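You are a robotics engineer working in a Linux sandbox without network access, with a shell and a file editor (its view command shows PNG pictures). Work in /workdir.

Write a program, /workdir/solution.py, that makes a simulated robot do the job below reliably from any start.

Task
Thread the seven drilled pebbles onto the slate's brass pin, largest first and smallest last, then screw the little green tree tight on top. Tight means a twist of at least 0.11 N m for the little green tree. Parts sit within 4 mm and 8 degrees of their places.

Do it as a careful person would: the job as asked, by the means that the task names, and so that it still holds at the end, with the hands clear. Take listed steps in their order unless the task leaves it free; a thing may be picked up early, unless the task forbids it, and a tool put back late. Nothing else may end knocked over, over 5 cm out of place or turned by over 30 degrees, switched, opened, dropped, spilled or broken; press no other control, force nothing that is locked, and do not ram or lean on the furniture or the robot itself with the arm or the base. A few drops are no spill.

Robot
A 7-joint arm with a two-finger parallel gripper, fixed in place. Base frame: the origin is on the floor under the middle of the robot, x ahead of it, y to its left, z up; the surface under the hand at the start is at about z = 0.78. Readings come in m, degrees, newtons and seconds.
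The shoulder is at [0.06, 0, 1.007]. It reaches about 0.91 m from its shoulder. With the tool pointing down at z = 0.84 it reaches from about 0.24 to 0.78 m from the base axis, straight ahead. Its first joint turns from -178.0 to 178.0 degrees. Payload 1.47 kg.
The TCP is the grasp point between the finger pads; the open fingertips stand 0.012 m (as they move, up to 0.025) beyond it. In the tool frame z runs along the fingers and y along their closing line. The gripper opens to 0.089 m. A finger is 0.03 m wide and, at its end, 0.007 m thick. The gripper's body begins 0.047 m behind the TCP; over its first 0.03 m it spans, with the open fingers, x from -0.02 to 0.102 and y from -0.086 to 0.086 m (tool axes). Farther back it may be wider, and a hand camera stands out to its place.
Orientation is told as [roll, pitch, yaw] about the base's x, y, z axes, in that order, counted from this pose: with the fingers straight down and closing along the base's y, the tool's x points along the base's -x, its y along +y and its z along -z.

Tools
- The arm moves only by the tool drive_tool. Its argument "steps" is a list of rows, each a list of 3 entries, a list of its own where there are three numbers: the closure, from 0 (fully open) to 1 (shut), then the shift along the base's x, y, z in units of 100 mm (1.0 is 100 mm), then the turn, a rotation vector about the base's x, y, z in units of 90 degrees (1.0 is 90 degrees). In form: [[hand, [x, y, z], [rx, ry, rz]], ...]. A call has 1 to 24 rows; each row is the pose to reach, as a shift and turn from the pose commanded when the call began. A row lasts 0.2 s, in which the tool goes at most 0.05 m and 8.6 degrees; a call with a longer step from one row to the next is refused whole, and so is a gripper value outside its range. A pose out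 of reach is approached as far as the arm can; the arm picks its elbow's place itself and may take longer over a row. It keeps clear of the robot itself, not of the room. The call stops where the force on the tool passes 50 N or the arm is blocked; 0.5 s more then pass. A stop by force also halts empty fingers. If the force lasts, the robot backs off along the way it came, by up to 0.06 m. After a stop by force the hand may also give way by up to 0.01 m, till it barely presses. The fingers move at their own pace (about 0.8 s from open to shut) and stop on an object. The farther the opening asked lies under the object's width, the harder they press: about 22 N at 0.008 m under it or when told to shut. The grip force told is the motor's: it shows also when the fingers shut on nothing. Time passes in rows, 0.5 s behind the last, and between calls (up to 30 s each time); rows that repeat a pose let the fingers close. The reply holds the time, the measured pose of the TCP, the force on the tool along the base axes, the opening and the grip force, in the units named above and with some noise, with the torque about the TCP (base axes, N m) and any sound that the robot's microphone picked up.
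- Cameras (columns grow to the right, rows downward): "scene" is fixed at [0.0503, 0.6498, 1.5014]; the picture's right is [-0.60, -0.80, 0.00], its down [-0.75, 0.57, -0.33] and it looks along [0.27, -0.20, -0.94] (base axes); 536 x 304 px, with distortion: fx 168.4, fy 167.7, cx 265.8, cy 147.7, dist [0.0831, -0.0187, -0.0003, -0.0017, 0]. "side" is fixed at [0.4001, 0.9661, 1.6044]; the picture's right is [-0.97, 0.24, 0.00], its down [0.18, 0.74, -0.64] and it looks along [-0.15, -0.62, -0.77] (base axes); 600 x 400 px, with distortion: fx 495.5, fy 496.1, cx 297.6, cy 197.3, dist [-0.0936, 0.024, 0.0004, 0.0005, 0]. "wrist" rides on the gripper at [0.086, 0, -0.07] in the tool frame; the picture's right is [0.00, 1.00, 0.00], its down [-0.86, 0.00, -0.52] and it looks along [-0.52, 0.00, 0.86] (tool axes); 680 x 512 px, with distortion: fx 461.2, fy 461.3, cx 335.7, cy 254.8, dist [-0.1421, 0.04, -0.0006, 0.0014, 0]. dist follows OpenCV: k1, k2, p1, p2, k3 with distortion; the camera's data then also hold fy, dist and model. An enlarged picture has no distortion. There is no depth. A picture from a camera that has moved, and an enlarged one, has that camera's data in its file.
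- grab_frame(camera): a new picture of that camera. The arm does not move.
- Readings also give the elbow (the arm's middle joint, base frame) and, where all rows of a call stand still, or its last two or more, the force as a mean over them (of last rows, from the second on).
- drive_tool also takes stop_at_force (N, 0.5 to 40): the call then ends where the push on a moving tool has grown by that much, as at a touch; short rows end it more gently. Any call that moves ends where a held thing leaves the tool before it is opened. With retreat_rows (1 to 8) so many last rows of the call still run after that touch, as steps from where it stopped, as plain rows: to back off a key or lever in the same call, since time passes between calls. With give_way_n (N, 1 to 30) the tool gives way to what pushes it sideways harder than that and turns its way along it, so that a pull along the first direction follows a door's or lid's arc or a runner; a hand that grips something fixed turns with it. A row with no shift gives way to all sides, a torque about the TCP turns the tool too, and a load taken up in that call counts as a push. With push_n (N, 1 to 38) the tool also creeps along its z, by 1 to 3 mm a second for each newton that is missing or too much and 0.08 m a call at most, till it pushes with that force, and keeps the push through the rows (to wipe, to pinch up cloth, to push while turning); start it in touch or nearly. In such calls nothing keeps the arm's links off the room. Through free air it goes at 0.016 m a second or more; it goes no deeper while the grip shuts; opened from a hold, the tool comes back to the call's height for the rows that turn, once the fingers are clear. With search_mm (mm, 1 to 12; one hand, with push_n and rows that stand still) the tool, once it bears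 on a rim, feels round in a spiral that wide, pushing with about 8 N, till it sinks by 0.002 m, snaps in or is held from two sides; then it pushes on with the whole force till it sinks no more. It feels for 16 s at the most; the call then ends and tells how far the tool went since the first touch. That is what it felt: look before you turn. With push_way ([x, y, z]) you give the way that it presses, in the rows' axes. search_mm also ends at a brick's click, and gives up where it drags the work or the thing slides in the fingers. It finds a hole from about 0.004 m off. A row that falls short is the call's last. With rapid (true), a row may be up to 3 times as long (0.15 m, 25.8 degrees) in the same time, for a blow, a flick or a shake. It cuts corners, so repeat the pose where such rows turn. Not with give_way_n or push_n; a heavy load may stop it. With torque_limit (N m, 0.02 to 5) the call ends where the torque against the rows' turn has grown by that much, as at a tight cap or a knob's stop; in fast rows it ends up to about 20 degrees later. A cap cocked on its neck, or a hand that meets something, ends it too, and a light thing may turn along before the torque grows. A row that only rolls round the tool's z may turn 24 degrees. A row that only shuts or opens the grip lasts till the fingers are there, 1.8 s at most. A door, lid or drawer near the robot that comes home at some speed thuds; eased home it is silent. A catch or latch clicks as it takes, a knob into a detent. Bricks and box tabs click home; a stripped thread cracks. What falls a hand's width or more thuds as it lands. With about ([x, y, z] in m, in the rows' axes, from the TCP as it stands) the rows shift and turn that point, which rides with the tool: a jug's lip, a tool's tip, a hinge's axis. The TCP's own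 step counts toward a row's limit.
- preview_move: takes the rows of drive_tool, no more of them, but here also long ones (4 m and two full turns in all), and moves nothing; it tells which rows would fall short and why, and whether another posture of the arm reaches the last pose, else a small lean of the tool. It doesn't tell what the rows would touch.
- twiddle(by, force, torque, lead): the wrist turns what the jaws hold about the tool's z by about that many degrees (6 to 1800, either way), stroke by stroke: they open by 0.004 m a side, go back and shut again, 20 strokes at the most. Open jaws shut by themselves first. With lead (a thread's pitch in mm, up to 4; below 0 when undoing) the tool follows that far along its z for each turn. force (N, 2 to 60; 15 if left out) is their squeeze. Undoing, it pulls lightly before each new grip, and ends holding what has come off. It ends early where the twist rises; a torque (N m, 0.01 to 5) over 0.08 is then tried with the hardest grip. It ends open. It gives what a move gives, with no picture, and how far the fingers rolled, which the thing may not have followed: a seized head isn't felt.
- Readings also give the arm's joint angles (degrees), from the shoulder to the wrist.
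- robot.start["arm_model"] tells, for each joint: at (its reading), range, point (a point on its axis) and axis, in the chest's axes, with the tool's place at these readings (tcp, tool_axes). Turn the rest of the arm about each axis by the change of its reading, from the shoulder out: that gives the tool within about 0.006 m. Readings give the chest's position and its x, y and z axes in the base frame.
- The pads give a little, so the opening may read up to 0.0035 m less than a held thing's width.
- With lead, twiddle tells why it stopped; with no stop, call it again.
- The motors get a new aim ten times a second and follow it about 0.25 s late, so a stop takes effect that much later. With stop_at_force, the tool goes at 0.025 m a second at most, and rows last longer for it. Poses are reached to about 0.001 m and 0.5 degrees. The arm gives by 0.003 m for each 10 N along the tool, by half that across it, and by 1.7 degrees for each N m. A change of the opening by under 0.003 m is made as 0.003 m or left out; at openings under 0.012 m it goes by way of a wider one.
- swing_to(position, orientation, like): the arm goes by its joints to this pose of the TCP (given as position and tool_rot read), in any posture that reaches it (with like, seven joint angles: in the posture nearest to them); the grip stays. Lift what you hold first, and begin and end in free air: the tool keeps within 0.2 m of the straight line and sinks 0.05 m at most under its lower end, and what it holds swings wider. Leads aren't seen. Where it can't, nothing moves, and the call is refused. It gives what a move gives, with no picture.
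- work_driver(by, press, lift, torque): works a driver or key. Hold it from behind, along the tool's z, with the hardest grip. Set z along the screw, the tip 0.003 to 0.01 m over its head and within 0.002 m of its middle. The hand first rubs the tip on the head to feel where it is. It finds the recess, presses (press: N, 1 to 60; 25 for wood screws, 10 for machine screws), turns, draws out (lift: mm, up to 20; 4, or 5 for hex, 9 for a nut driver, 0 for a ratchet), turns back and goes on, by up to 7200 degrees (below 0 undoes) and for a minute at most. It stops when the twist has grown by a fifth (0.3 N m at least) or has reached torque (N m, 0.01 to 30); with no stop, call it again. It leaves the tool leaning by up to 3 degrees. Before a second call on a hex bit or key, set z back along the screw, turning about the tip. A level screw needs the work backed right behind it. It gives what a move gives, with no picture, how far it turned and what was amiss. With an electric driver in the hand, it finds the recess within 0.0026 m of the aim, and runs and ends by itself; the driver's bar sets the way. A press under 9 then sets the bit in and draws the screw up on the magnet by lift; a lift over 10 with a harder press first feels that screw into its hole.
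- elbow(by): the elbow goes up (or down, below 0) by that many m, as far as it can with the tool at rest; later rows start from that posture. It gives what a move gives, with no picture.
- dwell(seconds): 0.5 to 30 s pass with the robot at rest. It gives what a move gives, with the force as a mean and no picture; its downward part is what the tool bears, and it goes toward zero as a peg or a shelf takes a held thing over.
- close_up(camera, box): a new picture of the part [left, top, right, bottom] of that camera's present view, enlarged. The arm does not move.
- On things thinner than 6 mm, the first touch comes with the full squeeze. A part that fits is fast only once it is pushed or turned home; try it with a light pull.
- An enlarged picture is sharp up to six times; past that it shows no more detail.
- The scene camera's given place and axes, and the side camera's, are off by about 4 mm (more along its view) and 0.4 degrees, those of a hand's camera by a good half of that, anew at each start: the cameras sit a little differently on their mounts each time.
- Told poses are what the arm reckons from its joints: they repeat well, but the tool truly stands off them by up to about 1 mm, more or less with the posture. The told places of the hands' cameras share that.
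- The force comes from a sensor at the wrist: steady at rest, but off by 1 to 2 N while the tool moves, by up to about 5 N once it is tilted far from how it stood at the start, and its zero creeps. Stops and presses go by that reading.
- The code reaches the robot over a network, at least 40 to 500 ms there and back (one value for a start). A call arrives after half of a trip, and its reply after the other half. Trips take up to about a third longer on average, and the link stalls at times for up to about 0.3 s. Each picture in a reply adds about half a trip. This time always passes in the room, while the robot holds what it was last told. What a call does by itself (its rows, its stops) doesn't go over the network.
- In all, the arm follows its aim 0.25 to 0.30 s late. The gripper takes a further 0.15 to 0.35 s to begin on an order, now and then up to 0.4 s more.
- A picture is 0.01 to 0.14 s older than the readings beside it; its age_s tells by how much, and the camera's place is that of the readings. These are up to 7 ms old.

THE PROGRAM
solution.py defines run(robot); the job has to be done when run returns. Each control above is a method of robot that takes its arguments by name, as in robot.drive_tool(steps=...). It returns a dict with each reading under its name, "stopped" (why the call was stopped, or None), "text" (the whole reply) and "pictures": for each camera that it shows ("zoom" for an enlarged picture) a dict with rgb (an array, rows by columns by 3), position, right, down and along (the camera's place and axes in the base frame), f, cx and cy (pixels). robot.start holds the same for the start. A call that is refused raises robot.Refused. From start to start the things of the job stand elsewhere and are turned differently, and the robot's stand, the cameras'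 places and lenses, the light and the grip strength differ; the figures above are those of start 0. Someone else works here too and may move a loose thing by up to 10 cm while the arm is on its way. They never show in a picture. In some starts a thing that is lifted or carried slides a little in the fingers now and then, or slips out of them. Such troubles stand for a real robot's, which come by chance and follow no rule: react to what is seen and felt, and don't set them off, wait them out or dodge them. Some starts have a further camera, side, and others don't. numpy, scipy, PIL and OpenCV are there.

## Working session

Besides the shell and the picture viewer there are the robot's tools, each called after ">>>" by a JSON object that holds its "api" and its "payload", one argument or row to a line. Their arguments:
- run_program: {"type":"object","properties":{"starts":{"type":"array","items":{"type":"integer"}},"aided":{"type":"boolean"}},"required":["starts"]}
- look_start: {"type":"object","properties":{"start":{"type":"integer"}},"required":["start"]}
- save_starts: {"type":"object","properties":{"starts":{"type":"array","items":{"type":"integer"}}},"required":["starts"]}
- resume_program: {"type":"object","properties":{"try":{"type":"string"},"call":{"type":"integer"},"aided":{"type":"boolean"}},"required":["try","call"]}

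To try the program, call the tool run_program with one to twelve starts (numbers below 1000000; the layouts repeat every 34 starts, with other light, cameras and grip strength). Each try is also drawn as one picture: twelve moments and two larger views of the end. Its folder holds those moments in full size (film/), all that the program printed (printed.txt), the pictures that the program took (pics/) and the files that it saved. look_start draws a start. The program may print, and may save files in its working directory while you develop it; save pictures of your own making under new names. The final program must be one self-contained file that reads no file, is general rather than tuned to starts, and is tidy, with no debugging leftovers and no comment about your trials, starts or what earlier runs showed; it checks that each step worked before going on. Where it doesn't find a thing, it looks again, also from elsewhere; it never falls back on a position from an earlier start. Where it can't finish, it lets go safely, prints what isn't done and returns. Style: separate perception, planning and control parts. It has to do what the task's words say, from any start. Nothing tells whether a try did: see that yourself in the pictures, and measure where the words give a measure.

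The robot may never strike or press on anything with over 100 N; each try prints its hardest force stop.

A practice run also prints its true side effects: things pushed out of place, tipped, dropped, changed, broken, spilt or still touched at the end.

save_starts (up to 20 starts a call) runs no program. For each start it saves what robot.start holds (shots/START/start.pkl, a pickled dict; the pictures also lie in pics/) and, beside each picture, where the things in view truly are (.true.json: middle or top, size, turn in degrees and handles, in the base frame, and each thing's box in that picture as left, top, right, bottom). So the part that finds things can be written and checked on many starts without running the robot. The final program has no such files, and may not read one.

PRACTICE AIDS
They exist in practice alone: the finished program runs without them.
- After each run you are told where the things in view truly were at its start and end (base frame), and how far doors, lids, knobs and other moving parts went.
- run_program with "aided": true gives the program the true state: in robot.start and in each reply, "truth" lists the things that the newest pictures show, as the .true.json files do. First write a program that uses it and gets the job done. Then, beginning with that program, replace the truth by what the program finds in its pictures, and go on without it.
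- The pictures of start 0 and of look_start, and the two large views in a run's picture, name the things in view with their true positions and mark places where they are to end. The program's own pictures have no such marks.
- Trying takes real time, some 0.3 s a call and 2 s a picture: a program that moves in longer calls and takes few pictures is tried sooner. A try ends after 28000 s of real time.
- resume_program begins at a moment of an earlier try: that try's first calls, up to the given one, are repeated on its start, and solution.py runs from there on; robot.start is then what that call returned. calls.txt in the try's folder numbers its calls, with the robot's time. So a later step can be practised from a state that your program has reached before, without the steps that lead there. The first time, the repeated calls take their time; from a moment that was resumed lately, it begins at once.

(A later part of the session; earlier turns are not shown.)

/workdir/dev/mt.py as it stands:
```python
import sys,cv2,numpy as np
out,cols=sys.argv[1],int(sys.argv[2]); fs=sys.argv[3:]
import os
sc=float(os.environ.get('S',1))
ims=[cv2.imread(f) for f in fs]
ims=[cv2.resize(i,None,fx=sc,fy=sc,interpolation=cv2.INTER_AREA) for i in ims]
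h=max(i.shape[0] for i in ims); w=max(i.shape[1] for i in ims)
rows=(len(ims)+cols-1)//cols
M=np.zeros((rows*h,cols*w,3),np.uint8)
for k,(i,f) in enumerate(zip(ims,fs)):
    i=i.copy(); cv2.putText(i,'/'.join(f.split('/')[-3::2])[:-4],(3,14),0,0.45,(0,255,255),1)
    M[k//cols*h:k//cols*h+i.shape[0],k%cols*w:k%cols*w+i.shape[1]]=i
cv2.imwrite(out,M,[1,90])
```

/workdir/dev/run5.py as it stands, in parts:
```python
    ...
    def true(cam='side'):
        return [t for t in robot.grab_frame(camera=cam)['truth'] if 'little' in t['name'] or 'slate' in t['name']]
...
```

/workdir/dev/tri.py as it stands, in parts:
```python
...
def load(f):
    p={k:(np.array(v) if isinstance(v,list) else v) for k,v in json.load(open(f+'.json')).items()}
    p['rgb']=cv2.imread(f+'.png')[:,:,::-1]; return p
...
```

>>> {"api": "resume_program", "payload": {
  "try": "015_start0",
  "call": 16,
  "aided": true
}}

```text
start 0: the program ran to its end; ended at 177 s after 24 calls; force stops 0; side effects: none; picture: runs/016_start0/film.png
truly, at the start (base frame, m): slate cairn base middle [0.343, 0.536, 0.857], turned -32.0 degrees; grey drilled pebble middle [0.439, 0.32, 0.789], turned 143.0 degrees; red drilled pebble middle [0.204, 0.445, 0.789], turned -32.0 degrees; white drilled pebble middle [0.05, 0.635, 0.789], turned 159.0 degrees; green drilled pebble middle [0.482, 0.444, 0.788], turned -79.0 degrees; black drilled pebble middle [0.562, 0.309, 0.788], turned 27.0 degrees; yellow drilled pebble middle [0.176, 0.53, 0.788], turned 52.0 degrees; blue drilled pebble middle [0.176, 0.623, 0.788], turned -94.0 degrees; little green tree middle [0.335, 0.29, 0.799], turned 116.0 degrees; tree pendant in its resin mould middle [0.672, 0.396, 0.786], turned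 -45.0 degrees; pliers middle [0.663, 0.498, 0.788], turned 45.0 degrees
truly, at the end (base frame, m): slate cairn base middle [0.344, 0.535, 0.857], turned -51.0 degrees; grey drilled pebble middle [0.439, 0.32, 0.789], turned 143.0 degrees; red drilled pebble middle [0.204, 0.445, 0.789], turned -32.0 degrees; white drilled pebble middle [0.05, 0.635, 0.789], turned 159.0 degrees; green drilled pebble middle [0.482, 0.444, 0.788], turned -79.0 degrees; black drilled pebble middle [0.562, 0.309, 0.788], turned 27.0 degrees; yellow drilled pebble middle [0.176, 0.53, 0.788], turned 52.0 degrees; blue drilled pebble middle [0.176, 0.623, 0.788], turned -94.0 degrees; little green tree middle [0.342, 0.535, 0.959], turned -88.0 degrees; coiler crank middle [0.419, 0.649, 0.899], turned to 0.0 degrees (shut 0.0, open 360.0); coiler reel middle [0.408, 0.762, 0.82], turned to 0.0 degrees (shut 0.0, open 360.0); bead dish middle [0.565, 0.637, 0.806], turned -45.0 degrees; pliers middle [0.663, 0.498, 0.788], turned 45.0 degrees; lid of the jar of blue glass beads middle [0.633, 0.767, 0.869], turned -45.0 degrees; turquoise sapling set in fresh resin middle [0.296, 0.888, 0.83], turned -45.0 degrees; jar of blue glass beads middle [0.633, 0.767, 0.826], turned -45.0 degrees
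truly, parts that move: coiler crank turns from 0 (shut) to 360 (open) degrees: 0 at the start, 0 to 0 on the way, 0 at the end; coiler reel turns from 0 (shut) to 360 (open) degrees: 0 at the start, 0 to 0 on the way, 0 at the end
s: [45.9, 28.1, 22.6, 76.7, -10.8, 77.2, 12.1]
elbow: [0.171, 0.144, 1.2429]
chest position: [0.0, -0.0001, 1.007]
chest axes: [[1.0, 0.0, 0.0], [0.0, 1.0, 0.0], [0.0, 0.0, 1.0]]
fingers rolled: 720.0
strokes: 6
[{'name': 'slate cairn base', 'centre': [0.343, 0.536, 0.857], 'size': [0.137, 0.114, 0.155], 'yaw': -32.0, 'tilt': 0, 'foot_top_z': [0.78, 0.935]}, {'name': 'little green tree', 'centre': [0.342, 0.535, 0.961], 'size': [0.044, 0.044, 0.07], 'yaw': -71.0, 'tilt': 0, 'foot_top_z': [0.926, 0.996]}]
twiddle t 163.0 [0.3419, 0.5345, 0.992] [0.1, -0.1, -125.0] F [-0.2, -0.2, 0.0] M [0.02, -0.02, 0.02] op 0.0639 0.1 q [46.1, 28.0, 22.2, 77.1, -10.6, 77.0, 13.3] STOP the twist at the wrist rose to the torque asked for []
t: 163.0
position: [0.3419, 0.5345, 0.992]
tool_rot: [0.1, -0.1, -125.0]
wrist_force: [-0.2, -0.2, 0.0]
mean force: [-0.22, -0.06, -0.03]
moment: [0.02, -0.02, 0.02]
opening: 0.0639
grip_force: 0.1
joint angles: [46.1, 28.0, 22.2, 77.1, -10.6, 77.0, 13.3]
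elbow: [0.171, 0.144, 1.2429]
chest position: [0.0, -0.0001, 1.007]
chest axes: [[1.0, 0.0, 0.0], [0.0, 1.0, 0.0], [0.0, 0.0, 1.0]]
fingers rolled: 692.0
strokes: 7
stopped: the twist at the wrist rose to the torque asked for
[{'name': 'slate cairn base', 'centre': [0.344, 0.535, 0.857], 'size': [0.137, 0.114, 0.155], 'yaw': -40.0, 'tilt': 0, 'foot_top_z': [0.78, 0.935]}, {'name': 'little green tree', 'centre': [0.342, 0.534, 0.959], 'size': [0.044, 0.044, 0.07], 'yaw': -75.0, 'tilt': 0, 'foot_top_z': [0.924, 0.994]}]
twiddle t 177.2 [0.3416, 0.5347, 0.9924] [0.1, 0.0, -137.2] F [0.0, 0.0, -0.1] M [0.0, 0.0, 0.01] op 0.0639 0.1 q [47.4, 27.7, 20.3, 77.2, -9.6, 76.8, 25.0] STOP the twist at the wrist rose to the torque asked for []
t: 177.2
position: [0.3416, 0.5347, 0.9924]
tool_rot: [0.1, 0.0, -137.2]
wrist_force: [0.0, 0.0, -0.1]
mean force: [-0.27, 0.0, 0.06]
moment: [0.0, 0.0, 0.01]
opening: 0.0639
grip_force: 0.1
joint angles: [47.4, 27.7, 20.3, 77.2, -9.6, 76.8, 25.0]
elbow: [0.1679, 0.1449, 1.243]
chest position: [0.0, -0.0001, 1.007]
chest axes: [[1.0, 0.0, 0.0], [0.0, 1.0, 0.0], [0.0, 0.0, 1.0]]
fingers rolled: 1.0
strokes: 2
stopped: the twist at the wrist rose to the torque asked for
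[{'name': 'slate cairn base', 'centre': [0.344, 0.535, 0.857], 'size': [0.137, 0.114, 0.155], 'yaw': -51.0, 'tilt': 0, 'foot_top_z': [0.78, 0.935]}, {'name': 'little green tree', 'centre': [0.342, 0.535, 0.959], 'size': [0.044, 0.044, 0.07], 'yaw': -88.0, 'tilt': 0, 'foot_top_z': [0.924, 0.994]}]
```

```bash
cd /workdir; grep -E "^(move|grip |open |touch|turn|pull|twiddle|\[\{|out of|loc|stopped|fingers|strokes)" runs/016_start0/printed.txt | sed "s/'size': [^]]*\], //g; s/'name': //g" | cut -c1-230; python3 dev/mt.py dev/a.jpg 3 runs/016_start0/pics/*zoom.png
```

```text
open t 33.8 [0.3455, 0.5245, 0.9487] [-0.3, 70.0, -70.2] F [0.0, 0.0, 0.4] M [-0.07, -0.03, 0.02] op 0.0577 0.0 q [31.7, 17.6, 14.4, 118.5, 90.2, 55.2, -131.9]   []
[{'slate cairn base', 'centre': [0.343, 0.536, 0.857], 'yaw': -32.0, 'tilt': 0, 'foot_top_z': [0.78, 0.935]}, {'little green tree', 'centre': [0.342, 0.535, 0.963], 'yaw': -70.0, 'tilt': 0, 'foot_top_z': [0.928, 0.998]}]
move t 34.9 [0.3652, 0.4678, 0.9691] [-0.1, 70.0, -70.1] F [0.0, -0.1, 0.2] M [-0.03, -0.02, 0.03] op 0.0573 0.2 q [26.5, 11.4, 11.4, 123.2, 85.5, 62.1, -130.4]   []
move t 36.3 [0.3664, 0.4681, 1.0696] [-0.1, 69.9, -70.1] F [0.0, 0.0, 0.2] M [-0.03, -0.02, -0.01] op 0.0577 0.0 q [25.8, 2.2, 11.3, 119.1, 80.2, 65.3, -116.2]   []
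[{'slate cairn base', 'centre': [0.343, 0.536, 0.857], 'yaw': -32.0, 'tilt': 0, 'foot_top_z': [0.78, 0.935]}, {'little green tree', 'centre': [0.342, 0.535, 0.963], 'yaw': -70.0, 'tilt': 0, 'foot_top_z': [0.928, 0.998]}]
move t 39.7 [0.3413, 0.5353, 1.055] [0.3, -0.1, -123.0] F [0.3, 0.1, -0.1] M [-0.01, 0.03, 0.0] op 0.0713 0.1 q [47.0, 29.4, 23.7, 64.9, -11.7, 88.0, 11.4]   []
move t 43.1 [0.3419, 0.5348, 0.9976] [0.3, 0.0, -123.0] F [-0.1, -0.1, 0.0] M [0.01, -0.02, 0.0] op 0.0716 0.1 q [45.3, 28.2, 23.6, 76.3, -11.4, 77.9, 11.8]   []
grip t 45.7 [0.3412, 0.5353, 0.998] [0.3, 0.0, -122.9] F [-0.5, 0.2, 2.7] M [-0.03, -0.06, 0.0] op 0.0437 21.8 q [45.3, 28.2, 23.6, 76.2, -11.5, 77.9, 11.8]   []
[{'slate cairn base', 'centre': [0.343, 0.536, 0.857], 'yaw': -32.0, 'tilt': 0, 'foot_top_z': [0.78, 0.935]}, {'little green tree', 'centre': [0.342, 0.535, 0.963], 'yaw': -70.0, 'tilt': 0, 'foot_top_z': [0.928, 0.998]}]
twiddle t 99.7 [0.3417, 0.5356, 0.9949] [0.1, 0.1, -123.6] F [-0.3, -0.3, -0.2] M [0.05, -0.04, 0.0] op 0.0645 0.0 q [45.9, 28.1, 22.6, 76.7, -10.8, 77.2, 12.1]   []
fingers rolled: 720.0
strokes: 6
[{'slate cairn base', 'centre': [0.343, 0.536, 0.857], 'yaw': -32.0, 'tilt': 0, 'foot_top_z': [0.78, 0.935]}, {'little green tree', 'centre': [0.342, 0.535, 0.961], 'yaw': -71.0, 'tilt': 0, 'foot_top_z': [0.926, 0.996]}]
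twiddle t 163.0 [0.3419, 0.5345, 0.992] [0.1, -0.1, -125.0] F [-0.2, -0.2, 0.0] M [0.02, -0.02, 0.02] op 0.0639 0.1 q [46.1, 28.0, 22.2, 77.1, -10.6, 77.0, 13.3] STOP the twist at the wrist rose to the torque asked for []
fingers rolled: 692.0
strokes: 7
stopped: the twist at the wrist rose to the torque asked for
[{'slate cairn base', 'centre': [0.344, 0.535, 0.857], 'yaw': -40.0, 'tilt': 0, 'foot_top_z': [0.78, 0.935]}, {'little green tree', 'centre': [0.342, 0.534, 0.959], 'yaw': -75.0, 'tilt': 0, 'foot_top_z': [0.924, 0.994]}]
twiddle t 177.2 [0.3416, 0.5347, 0.9924] [0.1, 0.0, -137.2] F [0.0, 0.0, -0.1] M [0.0, 0.0, 0.01] op 0.0639 0.1 q [47.4, 27.7, 20.3, 77.2, -9.6, 76.8, 25.0] STOP the twist at the wrist rose to the torque asked for []
fingers rolled: 1.0
strokes: 2
stopped: the twist at the wrist rose to the torque asked for
[{'slate cairn base', 'centre': [0.344, 0.535, 0.857], 'yaw': -51.0, 'tilt': 0, 'foot_top_z': [0.78, 0.935]}, {'little green tree', 'centre': [0.342, 0.535, 0.959], 'yaw': -88.0, 'tilt': 0, 'foot_top_z': [0.924, 0.994]}]
```

View /workdir/dev/a.jpg

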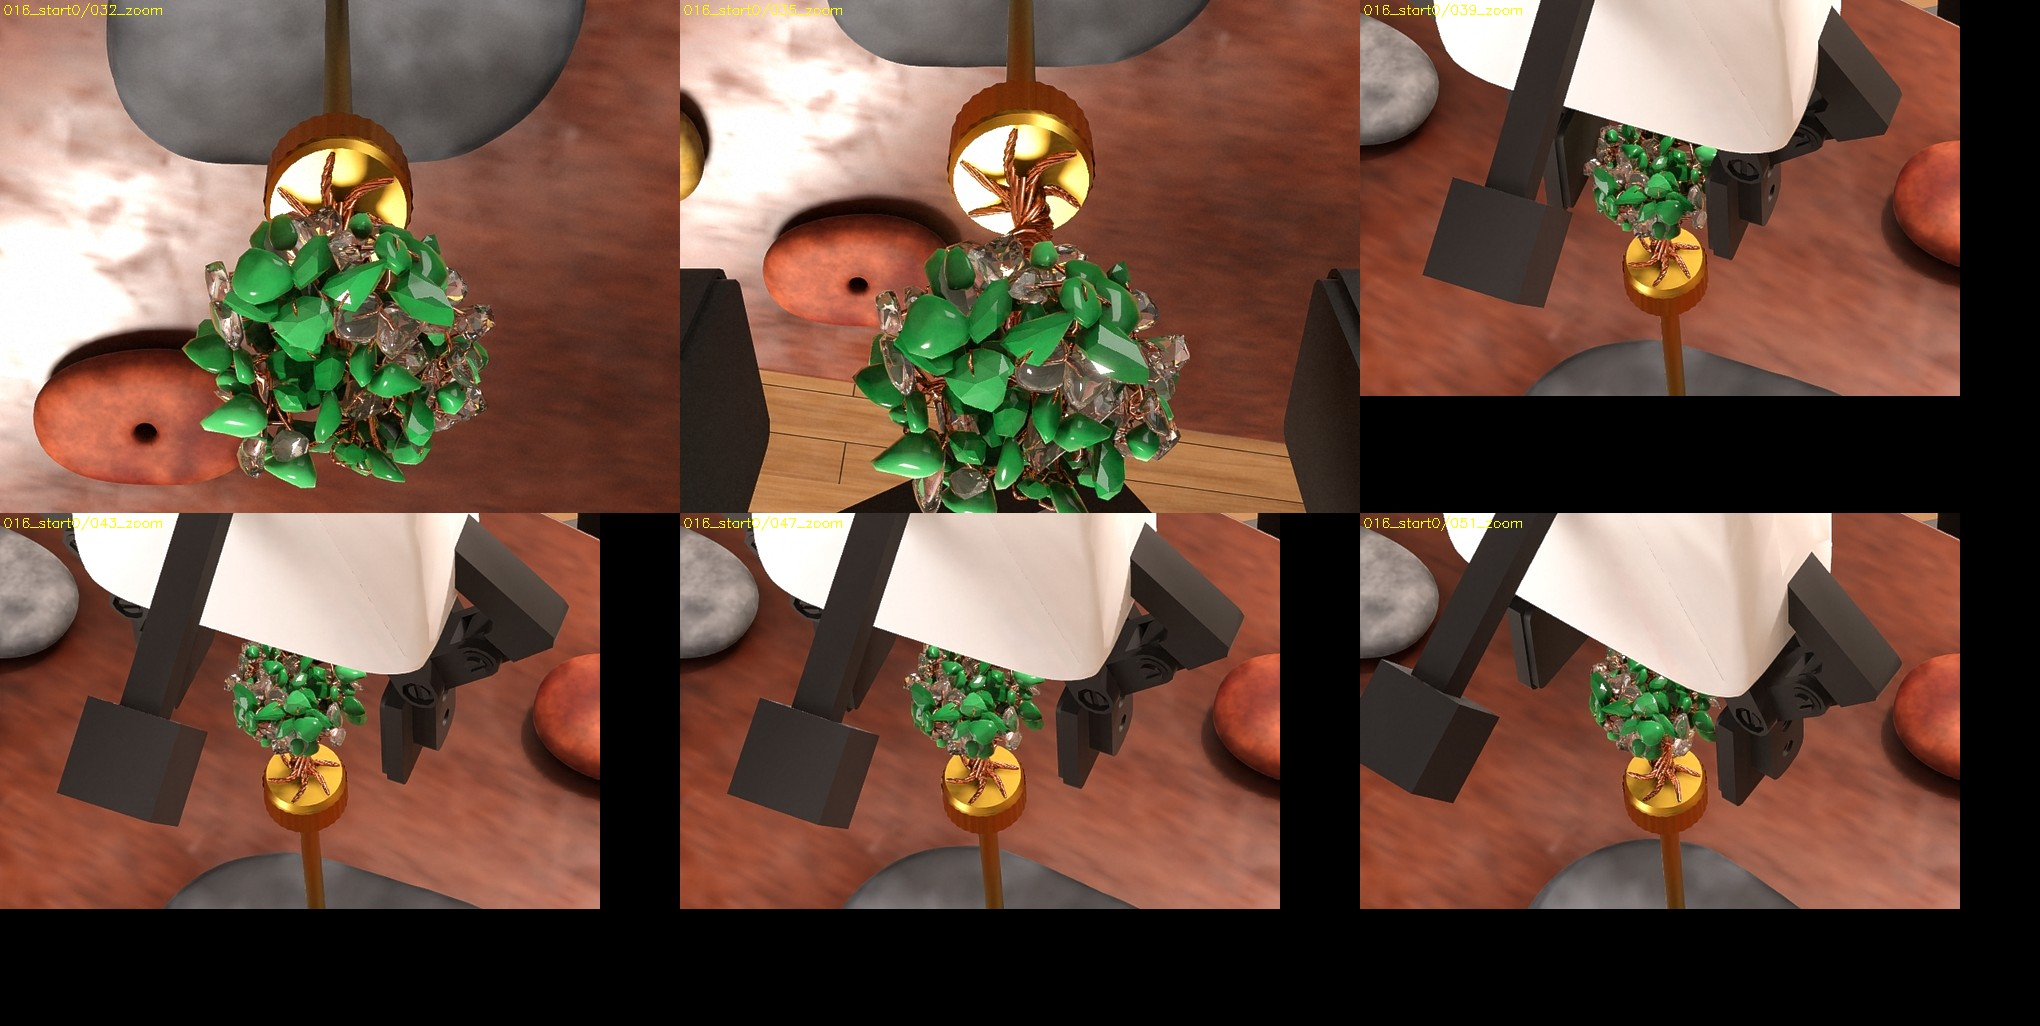

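```bash
cd /workdir; python3 - <<'E'
import pickle,numpy as np,json,glob
s=pickle.load(open('shots/0/start.pkl','rb'))
print(s.keys()); print(json.dumps(s['arm_model'])); print(s['text'])
for i in range(34):
    s=pickle.load(open(f'shots/{i}/start.pkl','rb'))
    T={}
    for f in glob.glob(f'shots/{i}/pics/*.true.json'):
        d=json.load(open(f)); d=d if isinstance(d,list) else d.get('things',d)
        for t in d: T[t['name']]=t
    p=np.array(s['position'])
    job=np.array([t.get('centre',t.get('middle')) for k,t in T.items() if 'drilled' in k or 'little' in k or 'slate' in k])
    az=np.degrees(np.arctan2(job[:,1],job[:,0]-.06)); r=np.hypot(job[:,0]-.06,job[:,1])
    sl=np.array(T['slate cairn base']['centre'])
    print(i,len(job),p,'az0 %.0f'%np.degrees(np.arctan2(p[1],p[0]-.06)),'az %.0f..%.0f r %.2f..%.2f'%(az.min(),az.max(),r.min(),r.max()),'slate r %.2f'%np.hypot(sl[0]-.06,sl[1]),s['tool_rot'],s['chest position'])
E
```

```text
dict_keys(['stopped', 'text', 't', 'position', 'tool_rot', 'wrist_force', 'moment', 'opening', 'grip_force', 'joint angles', 'elbow', 'chest position', 'chest axes', 'pictures', 'arm_model'])
{"at": [46.72, -9.95, -14.38, 114.89, -2.59, 74.86, -146.82], "range": [[-175.0, 175.0], [-116.0, 118.0], [-175.0, 175.0], [-3.0, 181.0], [-175.0, 175.0], [-95.0, 178.0], [-175.0, 175.0]], "point": [[0.06, 0.0, 0.0], [0.06, 0.0, 0.0], [0.0253, -0.0368, 0.2886], [0.0691, -0.0093, 0.2974], [0.3645, 0.18, 0.2821], [0.3645, 0.18, 0.2821], [0.428, 0.2215, 0.185]], "axis": [[0.0, 0.0, 1.0], [-0.728, 0.6856, 0.0], [-0.1184, -0.1257, 0.985], [-0.5375, 0.8422, 0.0429], [0.8072, 0.5285, -0.2627], [-0.5479, 0.8365, -0.0007], [-0.001, -0.0015, -1.0]], "slides": [false, false, false, false, false, false, false], "tcp": [0.4279, 0.2212, 0.0352], "tool_axes":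 [[-1.0, -0.0007, 0.001], [-0.0007, 1.0, -0.0015], [-0.001, -0.0015, -1.0]]}
t: 0.0
position: [0.4277, 0.2213, 1.0421]
tool_rot: [-0.1, 0.1, 0.1]
wrist_force: [0.0, 0.0, 0.0]
moment: [0.0, 0.0, 0.0]
opening: 0.0887
grip_force: 0.1
joint angles: [46.7, -9.9, -14.4, 114.9, -2.6, 74.9, -146.8]
elbow: [0.0691, -0.009, 1.304]
chest position: [0.0, -0.0001, 1.007]
chest axes: [[1.0, 0.0004, 0.0], [-0.0004, 1.0, 0.0], [0.0, 0.0, 1.0]]
0 9 [0.4277 0.2213 1.0421] az0 31 az 32..91 r 0.40..0.64 slate r 0.61 [-0.1, 0.1, 0.1] [0.0, -0.0001, 1.007]
1 9 [0.3817 0.0872 1.0972] az0 15 az 42..93 r 0.44..0.71 slate r 0.64 [-0.1, 0.0, 0.1] [0.0, -0.0, 1.007]
2 9 [0.0878 0.5159 1.0716] az0 87 az 33..83 r 0.34..0.64 slate r 0.51 [0.0, 0.0, 0.0] [-0.0002, -0.0001, 1.007]
3 9 [0.4153 0.2893 1.0989] az0 39 az 29..83 r 0.53..0.75 slate r 0.70 [0.0, 0.0, 0.0] [-0.0002, -0.0001, 1.007]
4 9 [0.0611 0.3613 1.1312] az0 90 az 27..76 r 0.41..0.72 slate r 0.55 [0.0, 0.0, 0.0] [-0.0001, -0.0, 1.0069]
5 9 [0.2712 0.3309 1.036 ] az0 57 az 17..71 r 0.52..0.74 slate r 0.62 [-0.1, 0.0, 0.0] [0.0, -0.0001, 1.0071]
6 9 [0.158  0.4419 1.0873] az0 77 az 33..74 r 0.53..0.83 slate r 0.67 [0.0, 0.0, 0.1] [0.0001, 0.0, 1.0071]
7 9 [0.233  0.3187 1.0389] az0 62 az 36..82 r 0.45..0.67 slate r 0.56 [0.0, 0.0, 0.0] [-0.0002, -0.0, 1.007]
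8 9 [0.3803 0.0939 1.1046] az0 16 az 32..81 r 0.52..0.78 slate r 0.69 [0.0, 0.0, 0.0] [-0.0001, -0.0, 1.0069]
9 9 [0.2306 0.4176 1.0465] az0 68 az 33..79 r 0.44..0.70 slate r 0.69 [0.0, 0.0, 0.0] [-0.0002, -0.0, 1.0072]
10 9 [0.39   0.0367 1.0602] az0 6 az 28..82 r 0.51..0.75 slate r 0.68 [0.0, 0.0, 0.1] [-0.0001, -0.0001, 1.007]
11 9 [0.2013 0.3735 1.0645] az0 69 az 16..86 r 0.42..0.65 slate r 0.49 [0.0, 0.0, 0.0] [0.0002, -0.0002, 1.007]
12 9 [-0.151   0.4554  1.0662] az0 115 az 26..82 r 0.46..0.72 slate r 0.66 [0.0, 0.0, 0.1] [0.0, 0.0001, 1.0069]
13 9 [0.2876 0.3045 1.0392] az0 53 az 19..90 r 0.38..0.64 slate r 0.47 [0.0, 0.0, 0.1] [-0.0001, -0.0001, 1.0071]
14 9 [-0.007   0.4792  1.0977] az0 98 az 26..92 r 0.39..0.71 slate r 0.50 [0.0, -0.1, 0.0] [0.0002, -0.0002, 1.0069]
15 9 [0.4447 0.1289 1.0378] az0 19 az 30..77 r 0.51..0.77 slate r 0.62 [-0.1, 0.0, -0.1] [-0.0002, 0.0003, 1.0071]
16 9 [0.283  0.378  1.0831] az0 59 az 31..90 r 0.50..0.74 slate r 0.66 [0.1, 0.0, 0.1] [-0.0001, -0.0, 1.0069]
17 9 [0.1871 0.4203 1.0784] az0 73 az 27..86 r 0.42..0.66 slate r 0.56 [0.1, -0.1, 0.0] [-0.0, 0.0, 1.0071]
18 9 [0.3086 0.4304 1.118 ] az0 60 az 36..90 r 0.42..0.70 slate r 0.57 [0.0, 0.0, 0.1] [-0.0, 0.0002, 1.007]
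19 9 [-0.032   0.3765  1.1153] az0 104 az 35..94 r 0.34..0.70 slate r 0.52 [0.0, 0.0, 0.1] [-0.0002, 0.0001, 1.007]
20 9 [0.3733 0.1192 1.0586] az0 21 az 30..83 r 0.46..0.72 slate r 0.62 [0.0, 0.0, 0.1] [0.0002, 0.0, 1.007]
21 9 [0.3844 0.2477 1.0824] az0 37 az 21..93 r 0.37..0.66 slate r 0.55 [0.0, -0.1, 0.1] [-0.0002, -0.0, 1.007]
22 9 [0.2381 0.3743 1.1274] az0 65 az 19..87 r 0.40..0.58 slate r 0.53 [0.0, 0.0, 0.0] [-0.0, 0.0, 1.007]
23 9 [0.0102 0.4897 1.109 ] az0 96 az 30..80 r 0.50..0.76 slate r 0.67 [0.1, 0.0, 0.0] [0.0001, -0.0001, 1.0071]
24 9 [0.1526 0.4627 1.0351] az0 79 az 32..84 r 0.46..0.75 slate r 0.69 [0.0, 0.0, 0.0] [0.0001, -0.0, 1.007]
25 9 [0.3792 0.2061 1.0742] az0 33 az 27..82 r 0.51..0.69 slate r 0.51 [0.0, 0.0, 0.0] [-0.0001, -0.0001, 1.007]
26 9 [0.3542 0.3939 1.0799] az0 53 az 26..88 r 0.46..0.75 slate r 0.69 [0.0, 0.0, 0.0] [-0.0001, -0.0, 1.0069]
27 9 [0.2947 0.421  1.0747] az0 61 az 21..80 r 0.38..0.67 slate r 0.54 [0.0, 0.0, 0.0] [0.0001, 0.0, 1.007]
28 9 [0.1667 0.456  1.0922] az0 77 az 36..95 r 0.41..0.71 slate r 0.57 [0.0, 0.0, 0.0] [0.0, 0.0001, 1.007]
29 9 [0.3615 0.1514 1.1091] az0 27 az 35..92 r 0.44..0.73 slate r 0.58 [0.1, 0.0, 0.0] [0.0002, 0.0, 1.0068]
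30 9 [0.035  0.5156 1.0814] az0 93 az 26..76 r 0.54..0.79 slate r 0.57 [-0.1, -0.1, 0.0] [-0.0, 0.0, 1.0071]
31 9 [0.4298 0.0851 1.0862] az0 13 az 27..87 r 0.38..0.60 slate r 0.60 [0.0, 0.0, 0.0] [-0.0001, -0.0002, 1.0069]
32 9 [0.2815 0.4217 1.0452] az0 62 az 42..100 r 0.38..0.67 slate r 0.52 [0.0, 0.0, 0.2] [0.0001, 0.0002, 1.007]
33 9 [0.2934 0.4173 1.1223] az0 61 az 32..85 r 0.54..0.85 slate r 0.68 [0.0, 0.0, 0.0] [-0.0, -0.0001, 1.0072]
```

```bash
mkdir -p /workdir/src; cd /workdir; cat > src/a_geometry.py <<'E'
# ---------------------------------------------------------------- geometry

UP = np.array([0.0, 0.0, 1.0])
TOOL_DOWN = np.diag([-1.0, 1.0, -1.0])


def heading(degrees):
    """Level unit vector that points to this azimuth."""
    a = np.radians(degrees)
    return np.array([np.cos(a), np.sin(a), 0.0])


def azimuth(vector):
    return float(np.degrees(np.arctan2(vector[1], vector[0])))


def wrap(degrees, period=360.0):
    return (degrees + period / 2) % period - period / 2


def at_height(point, z):
    return np.array([point[0], point[1], z])


def level_distance(a, b):
    return float(np.hypot(a[0] - b[0], a[1] - b[1]))


def tool_axes(az, lean):
    """Tool axes with the camera's side to azimuth az and the fingers leaning that way.

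    The jaws' closing line stays level at every lean.
    """
    t = np.radians(lean)
    z = heading(az) * np.sin(t) - UP * np.cos(t)
    x = heading(az) * np.cos(t) + UP * np.sin(t)
    return np.stack([x, np.cross(z, x), z], axis=1)


def axes_of(tool_rot):
    return Rotation.from_euler("xyz", tool_rot, degrees=True).as_matrix() @ TOOL_DOWN


def tool_rot_of(axes):
    return Rotation.from_matrix(axes @ TOOL_DOWN).as_euler("xyz", degrees=True)


def fingertip(opening):
    """How far the fingertips stand beyond the TCP; the fingers swing on 55 mm links."""
    return np.sqrt(0.055 ** 2 - (opening / 2 - 0.009) ** 2) - 0.0299


class Kinematics:
    """The arm's joints as the robot tells them, in the base frame."""

    def __init__(self, start):
        model = start["arm_model"]
        chest, turn = np.array(start["chest position"]), np.array(start["chest axes"])
        self.at = np.array(model["at"])
        self.low, self.high = np.array(model["range"]).T
        self.points = chest + np.array(model["point"]) @ turn
        self.axes = np.array(model["axis"]) @ turn
        self.axes /= np.linalg.norm(self.axes, axis=1, keepdims=True)
        self.tcp = chest + np.array(model["tcp"]) @ turn
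        self.tool = axes_of(start["tool_rot"])
        self.shoulder = self.points[0]

    def radial(self, point):
        """Azimuth of a point as seen from the shoulder."""
        return azimuth(point - self.shoulder)

    def forward(self, joints):
        """TCP, tool axes, and each joint's point and axis."""
        turns = Rotation.from_rotvec(self.axes * np.radians(joints - self.at)[:, None]).as_matrix()
        turn, shift = np.eye(3), np.zeros(3)
        points, axes = np.empty((7, 3)), np.empty((7, 3))
        for i in range(7):
            points[i], axes[i] = turn @ self.points[i] + shift, turn @ self.axes[i]
            turn = turn @ turns[i]
            shift = points[i] - turn @ self.points[i]
        return turn @ self.tcp + shift, turn @ self.tool, points, axes

    def solve(self, tcp, axes, seed, margin=8.0):
        """Joint angles near seed for this pose, or None."""
        joints = np.array(seed, float)
        weight = np.array([1, 1, 0.35, 1, 1, 1, 1])
        for _ in range(40):
            place, tool, points, lines = self.forward(joints)
            miss = np.r_[tcp - place, 0.2 * Rotation.from_matrix(axes @ tool.T).as_rotvec()]
            if np.linalg.norm(miss) < 3e-4:
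                return joints
            jacobian = np.vstack([np.cross(lines, place - points).T, 0.2 * lines.T]) * weight
            step = weight * (jacobian.T @ np.linalg.solve(jacobian @ jacobian.T + 1e-4 * np.eye(6), miss))
            step *= min(1.0, 0.4 / np.abs(step).max())
            joints = np.clip(joints + np.degrees(step), self.low + margin, self.high - margin)
        return None

    def postures(self, tcp, az, lean):
        """Elbow-up postures for this pose, the least strained first."""
        axes = tool_axes(az, lean)
        wrist = self.radial(tcp - 0.25 * axes[:, 2])
        aside = wrap(az - wrist)
        found = []
        for roll, bend in ((0, 50), (0, -30), (70, 50), (-70, 50), (70, -50), (-70, -50)):
            joints = self.solve(tcp, axes, [wrist, 10, 0, 115, roll, bend, np.clip(-aside - roll, -160, 160)])
            if joints is not None and all(np.abs(joints - other).max() > 25 for other in found):
                found.append(joints)
        return sorted(found, key=self.strain)

    def strain(self, joints):
        """Grows toward the joints' ends, with a swung-out elbow and with a stretched arm."""
        room = np.minimum(joints - self.low, self.high - joints)
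        return float((np.maximum(0, 35 - room) ** 2).sum() / 500 + (joints[2] / 60) ** 2
                     + (joints[4] / 120) ** 2 + (max(0, 55 - joints[3]) / 20) ** 2)
E
cat > src/head.py <<'E'
"""Threads seven drilled pebbles onto the slate's pin and screws the little tree on top."""
from dataclasses import dataclass

import cv2
import numpy as np
from scipy import ndimage
from scipy.optimize import least_squares
from scipy.spatial.transform import Rotation

E
cat > dev/truth.py <<'E'
import pickle,json,glob,numpy as np
def truth(i):
    T={}
    for f in glob.glob(f'/workdir/shots/{i}/pics/*.true.json'):
        d=json.load(open(f)); d=d if isinstance(d,list) else d.get('things',d)
        for t in d: t['c']=np.array(t.get('centre',t.get('middle'))); T[t['name']]=t
    return T
def start(i): return pickle.load(open(f'/workdir/shots/{i}/start.pkl','rb'))
E
cat > dev/feas.py <<'E'
import sys,time; sys.path.insert(0,'/workdir/dev')
from truth import *
exec(open('/workdir/src/head.py').read()+open('/workdir/src/a_geometry.py').read())
np.set_printoptions(precision=0,suppress=True,linewidth=200)
for i in range(34):
    s=start(i); T=truth(i); K=Kinematics(s)
    p=s['pictures']['scene']; look=p['position']+p['along']*(0.78-p['position'][2])/p['along'][2]
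    print(i,'scene look az %.0f r %.2f'%(K.radial(look),level_distance(look,K.shoulder)))
    for k,t in T.items():
        if 'drilled' not in k: continue
        c=t['c']; out=[]
        for d in (0,180):
            az=t['yaw']+d; G=at_height(c,0.807)-0.009*heading(az)
            P=K.postures(G,az,49)
            if P and K.solve(G+[0,0,0.2],tool_axes(az,49),P[0]) is not None: out.append((round(wrap(az-K.radial(c))),P[0],round(K.strain(P[0]),1)))
        if not out or min(o[2] for o in out)>1.2 or i<1: print('   ',k[:6],'r %.2f'%level_distance(c,K.shoulder),'rel',round(wrap(t['yaw']-K.radial(c),180)),out)
E
time python3 dev/feas.py
```

```text
0 scene look az 69 r 0.53
    grey d r 0.50 rel -77 [(103, array([  20.,   37.,    2.,   99.,   40.,   78., -142.]), 0.1), (-77, array([ 62.,  26.,  -3., 119., -58.,  60., 138.]), 0.2)]
    red dr r 0.47 rel 76 [(-104, array([ 93.,  34.,  -2., 105., -40.,  77., 145.]), 0.2), (76, array([  49.,   22.,    3.,  126.,   60.,   59., -141.]), 0.3)]
    white  r 0.64 rel 68 [(68, array([  73.,   42.,    4.,   94.,   60.,   56., -123.]), 0.3)]
    green  r 0.61 rel 55 [(55, array([  30.,   33.,    5.,  109.,   74.,   43., -126.]), 0.4)]
    black  r 0.59 rel -5 [(-5, array([ 44.,  32., -11., 137.,   4., -36.,   6.]), 0.0)]
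    yellow r 0.54 rel -26 [(-26, array([100.,  32.,  -2., 135.,  56., -40., -14.]), 0.2)]
    blue d r 0.63 rel 7 [(7, array([ 60.,  37.,  19., 127.,  -1., -30., -14.]), 0.1)]
1 scene look az 53 r 0.43
2 scene look az 80 r 0.29
    grey d r 0.37 rel 12 [(12, array([  35.,   -8.,    2.,  164.,  154.,   26., -166.]), 4.0)]
3 scene look az 35 r 0.75
4 scene look az 91 r 0.56
5 scene look az 49 r 0.85
    black  r 0.74 rel -85 []
6 scene look az 71 r 0.33
    black  r 0.75 rel 90 []
7 scene look az 67 r 0.32
8 scene look az 54 r 0.21
    white  r 0.78 rel -75 []
9 scene look az 46 r 0.49
    black  r 0.70 rel 84 []
10 scene look az 53 r 4.43
11 scene look az 59 r 0.47
12 scene look az 96 r 0.46
13 scene look az 137 r 0.65
14 scene look az 85 r 0.54
15 scene look az 26 r 0.63
    black  r 0.77 rel 73 []
16 scene look az 53 r 0.40
17 scene look az 86 r 0.55
18 scene look az 63 r 0.36
19 scene look az 91 r 0.30
20 scene look az 112 r 0.36
21 scene look az 48 r 0.69
22 scene look az 34 r 1.80
23 scene look az 78 r 4.27
24 scene look az 69 r 0.57
    red dr r 0.75 rel -79 []
25 scene look az 35 r 0.42
26 scene look az 61 r 0.36
27 scene look az 112 r 1.49
28 scene look az 101 r 0.41
29 scene look az 127 r 1.68
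    red dr r 0.72 rel 85 []
30 scene look az 70 r 0.39
31 scene look az 74 r 0.26
    grey d r 0.38 rel -12 [(-12, array([ 38.,  21.,  12., 173.,  26., -63.,   2.]), 1.5)]
32 scene look az 104 r 0.33
    grey d r 0.38 rel -22 [(-22, array([ 94.,  20.,   1., 170.,  45., -57.,  10.]), 1.3)]
33 scene look az 52 r 0.48
real	0m11.742s
user	0m10.236s
sys	0m0.240s
```

```bash
cd /workdir; cat > src/b_camera.py <<'E'


# ---------------------------------------------------------------- perception: the camera

class View:
    """One picture with the camera's place and lens."""

    def __init__(self, picture, shift=np.zeros(3), turn=np.zeros(3)):
        told = np.stack([picture["right"], picture["down"], picture["along"]], axis=1)
        self.picture = picture
        self.rgb = picture["rgb"]
        self.position = picture["position"] + told @ shift
        self.axes = told @ Rotation.from_rotvec(turn).as_matrix()
        self.focal = np.array([picture["f"], picture.get("fy", picture["f"])])
        self.centre = np.array([picture["cx"], picture["cy"]])
        self.dist = np.array(picture.get("dist", np.zeros(5)), float)

    def project(self, points):
        """Pixels (column, row) of points; NaN for points far outside the lens's field."""
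        local = (np.asarray(points, float) - self.position) @ self.axes
        depth = np.where(local[..., 2] > 1e-3, local[..., 2], np.nan)
        a, b = local[..., 0] / depth, local[..., 1] / depth
        r2 = np.where(a * a + b * b < 1.5, a * a + b * b, np.nan)
        k1, k2, p1, p2, k3 = self.dist
        bulge = 1 + r2 * (k1 + r2 * (k2 + r2 * k3))
        u = a * bulge + 2 * p1 * a * b + p2 * (r2 + 2 * a * a)
        v = b * bulge + p1 * (r2 + 2 * b * b) + 2 * p2 * a * b
        return np.stack([u, v], axis=-1) * self.focal + self.centre

    def slide(self, point, z):
        """The point at height z on the line of sight through point."""
        ray = point - self.position
        return self.position + ray * (z - self.position[2]) / ray[2]

    def sample(self, points, image=None):
        """Colours at a 2-D array of points; NaN outside the picture."""
        image = self.rgb if image is None else image
        pixels = np.nan_to_num(self.project(points), nan=-10).astype(np.float32)
        return cv2.remap(image.astype(np.float32), pixels[..., 0], pixels[..., 1], cv2.INTER_LINEAR,
                         borderMode=cv2.BORDER_CONSTANT, borderValue=(np.nan,) * 3)
E
cat > dev/arm0.py <<'E'

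class Arm:
    def __init__(self, robot):
        self.robot = robot
        self.kin = Kinematics(robot.start)
        self.reading = robot.start
        self.closure = 0.0
        self.adopt()
        wrist = View(robot.start["pictures"]["wrist"])
        self.lens = robot.start["pictures"]["wrist"]
        self.mount = self.axes.T @ (wrist.position - self.tcp)
        self.mount_axes = self.axes.T @ wrist.axes

    def adopt(self):
        self.tcp = np.array(self.reading["position"])
        self.axes = axes_of(self.reading["tool_rot"])

    def note(self, o, tag):
        self.reading = o
        print(tag,'t',o['t'],o['position'],o['tool_rot'],'F',o['wrist_force'],'M',o['moment'],'op',o['opening'],o['grip_force'],'q',o['joint angles'],o['stopped'] or '')
        return o

    def attitude(self):
        y = self.axes[:, 1]
        az = azimuth([-y[1], y[0]])
        return az, float(np.degrees(np.arctan2(self.axes[:, 2] @ heading(az), -self.axes[2, 2])))

    def swing(self, tcp, az, lean, like=None):
        if like is None:
            like = self.kin.postures(tcp, az, lean)[0]
        axes = tool_axes(az, lean)
        print('like',np.round(like))
        self.note(self.robot.swing_to(position=[float(v) for v in tcp], orientation=[float(v) for v in tool_rot_of(axes)], like=[float(v) for v in like]),'swing')
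        self.tcp, self.axes = np.array(tcp,float), axes

    def line(self, goal=None, az=None, lean=None, about=np.zeros(3), step=0.04, hold=1, tag='line', **options):
        start = self.tcp + self.axes @ about
        goal = start if goal is None else np.asarray(goal, float)
        az0, lean0 = self.attitude()
        turn = 0.0 if az is None else wrap(az - az0)
        tip = 0.0 if lean is None else lean - lean0
        count = max(1, int(np.ceil(max(np.linalg.norm(goal - start) / step, np.hypot(turn, tip) / 7.5))))
        poses = []
        for share in np.arange(1, count + 1) / count:
            axes = tool_axes(az0 + share * turn, lean0 + share * tip)
            poses.append((start + share * (goal - start) - axes @ about, axes))
        poses += poses[-1:] * hold
        while poses:
            part, poses = poses[:24], poses[24:]
            rows = [[self.closure, list((p - self.tcp) * 10), list(Rotation.from_matrix(a @ self.axes.T).as_rotvec() / (np.pi / 2))] for p, a in part]
            o = self.note(self.robot.drive_tool(steps=rows, **options), tag)
            self.tcp, self.axes = part[-1]
            if o["stopped"] or "out of reach" in o["text"]:
                print(o['text'])
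                self.adopt()
                return False
        return True

    def camera_at(self, place, az, lean):
        return place - tool_axes(az, lean) @ self.mount

    def look(self, point=None, radius=None):
        if point is None:
            o=self.robot.grab_frame(camera="wrist"); self.truth=o.get('truth'); return o["pictures"]["wrist"]
        axes = self.axes @ self.mount_axes
        guess = View(dict(self.lens, position=self.tcp + self.axes @ self.mount, right=axes[:, 0], down=axes[:, 1], along=axes[:, 2]))
        u, v = guess.project(point)
        rows, columns = self.lens["rgb"].shape[:2]
        half = np.clip(guess.focal[0] * radius / ((point - guess.position) @ axes[:, 2]), rows / 12, rows / 2)
        wide = half * columns / rows
        u, v = np.clip(u, wide, columns - wide), np.clip(v, half, rows - half)
        o=self.robot.close_up(camera="wrist", box=[int(u - wide), int(v - half), int(u + wide), int(v + half)]); self.truth=o.get('truth')
        return o["pictures"]["zoom"]
E
cat > dev/collect1.py <<'E'

import pickle
def run(robot):
    a=Arm(robot); K=a.kin; data=[]; T={}
    def keep(tag,p,**kw):
        for t in a.truth or []: T[t['name']]=t
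        data.append(dict(tag=tag,pic=p,truth=a.truth,tcp=a.reading['position'],rot=a.reading['tool_rot'],**kw))
    az0=K.radial(a.tcp); cols=[az0+30*k for k in range(-4,5) if 8<az0+30*k<106]
    if az0>57: cols=cols[::-1]
    for n,c in enumerate(cols):
        for r in ((0.48,0.72) if n%2==0 else (0.72,0.48)):
            a.swing(a.camera_at(at_height(K.shoulder+r*heading(c),1.2),c,31),c,31); keep('survey',a.look())
    s=T['slate cairn base']; pin=at_height(np.array(s['centre'])+0.0015*heading(s['yaw']-110),0.935); rad=K.radial(pin)
    for n,(da,lean,dist,ob) in enumerate([(0,31,0.25,0.06),(45,20,0.15,0),(45,49,0.15,0.04),(45,49,0.15,-0.04),(-45,49,0.15,0),(-45,20,0.19,-0.05)]):
        P=a.camera_at(pin+dist*UP+ob*heading(rad+da+90),rad+da,lean)
        if not K.postures(P,rad+da,lean): print('no reach',n); continue
        a.swing(P,rad+da,lean); keep('pin',a.look(pin,0.015))
        if n==0: keep('slate',a.look())
    for k,t in list(T.items()):
        c=np.array(t['centre'])
        if 'drilled' in k:
            opts=[]
            for d in (0,180,90,270):
                az=t['yaw']+d; P=a.camera_at(at_height(c,0.797+0.19),az,49); q=K.postures(P,az,49)
                if q and K.solve(at_height(P,1.03),tool_axes(az,49),q[0]) is not None: opts.append((K.strain(q[0])+(2 if d%180 else 0)+(level_distance(P-0.15*heading(az),pin)<0.15)*5,az,P,q[0]))
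            if not opts: continue
            cost,az,P,q=min(opts,key=lambda o:o[0])
            if cost>5: P=at_height(P,0.98)
            a.swing(at_height(P,1.03),az,49,q); a.line(P); keep('pebble',a.look(c,0.06),name=k); a.line(at_height(P,1.03),hold=0)
        if 'little' in k:
            rad=K.radial(c); P=a.camera_at(at_height(c,1.13),rad,31); a.swing(P,rad,31); a.line(at_height(P,0.96)); keep('tree',a.look(c,0.06),name=k); a.line(at_height(P,1.03),hold=0)
    pickle.dump(dict(data=data,truth=T),open('data.pkl','wb'))
E
cat src/head.py src/a_geometry.py src/b_camera.py dev/arm0.py dev/collect1.py > solution.py
```

```text
(no output)
```

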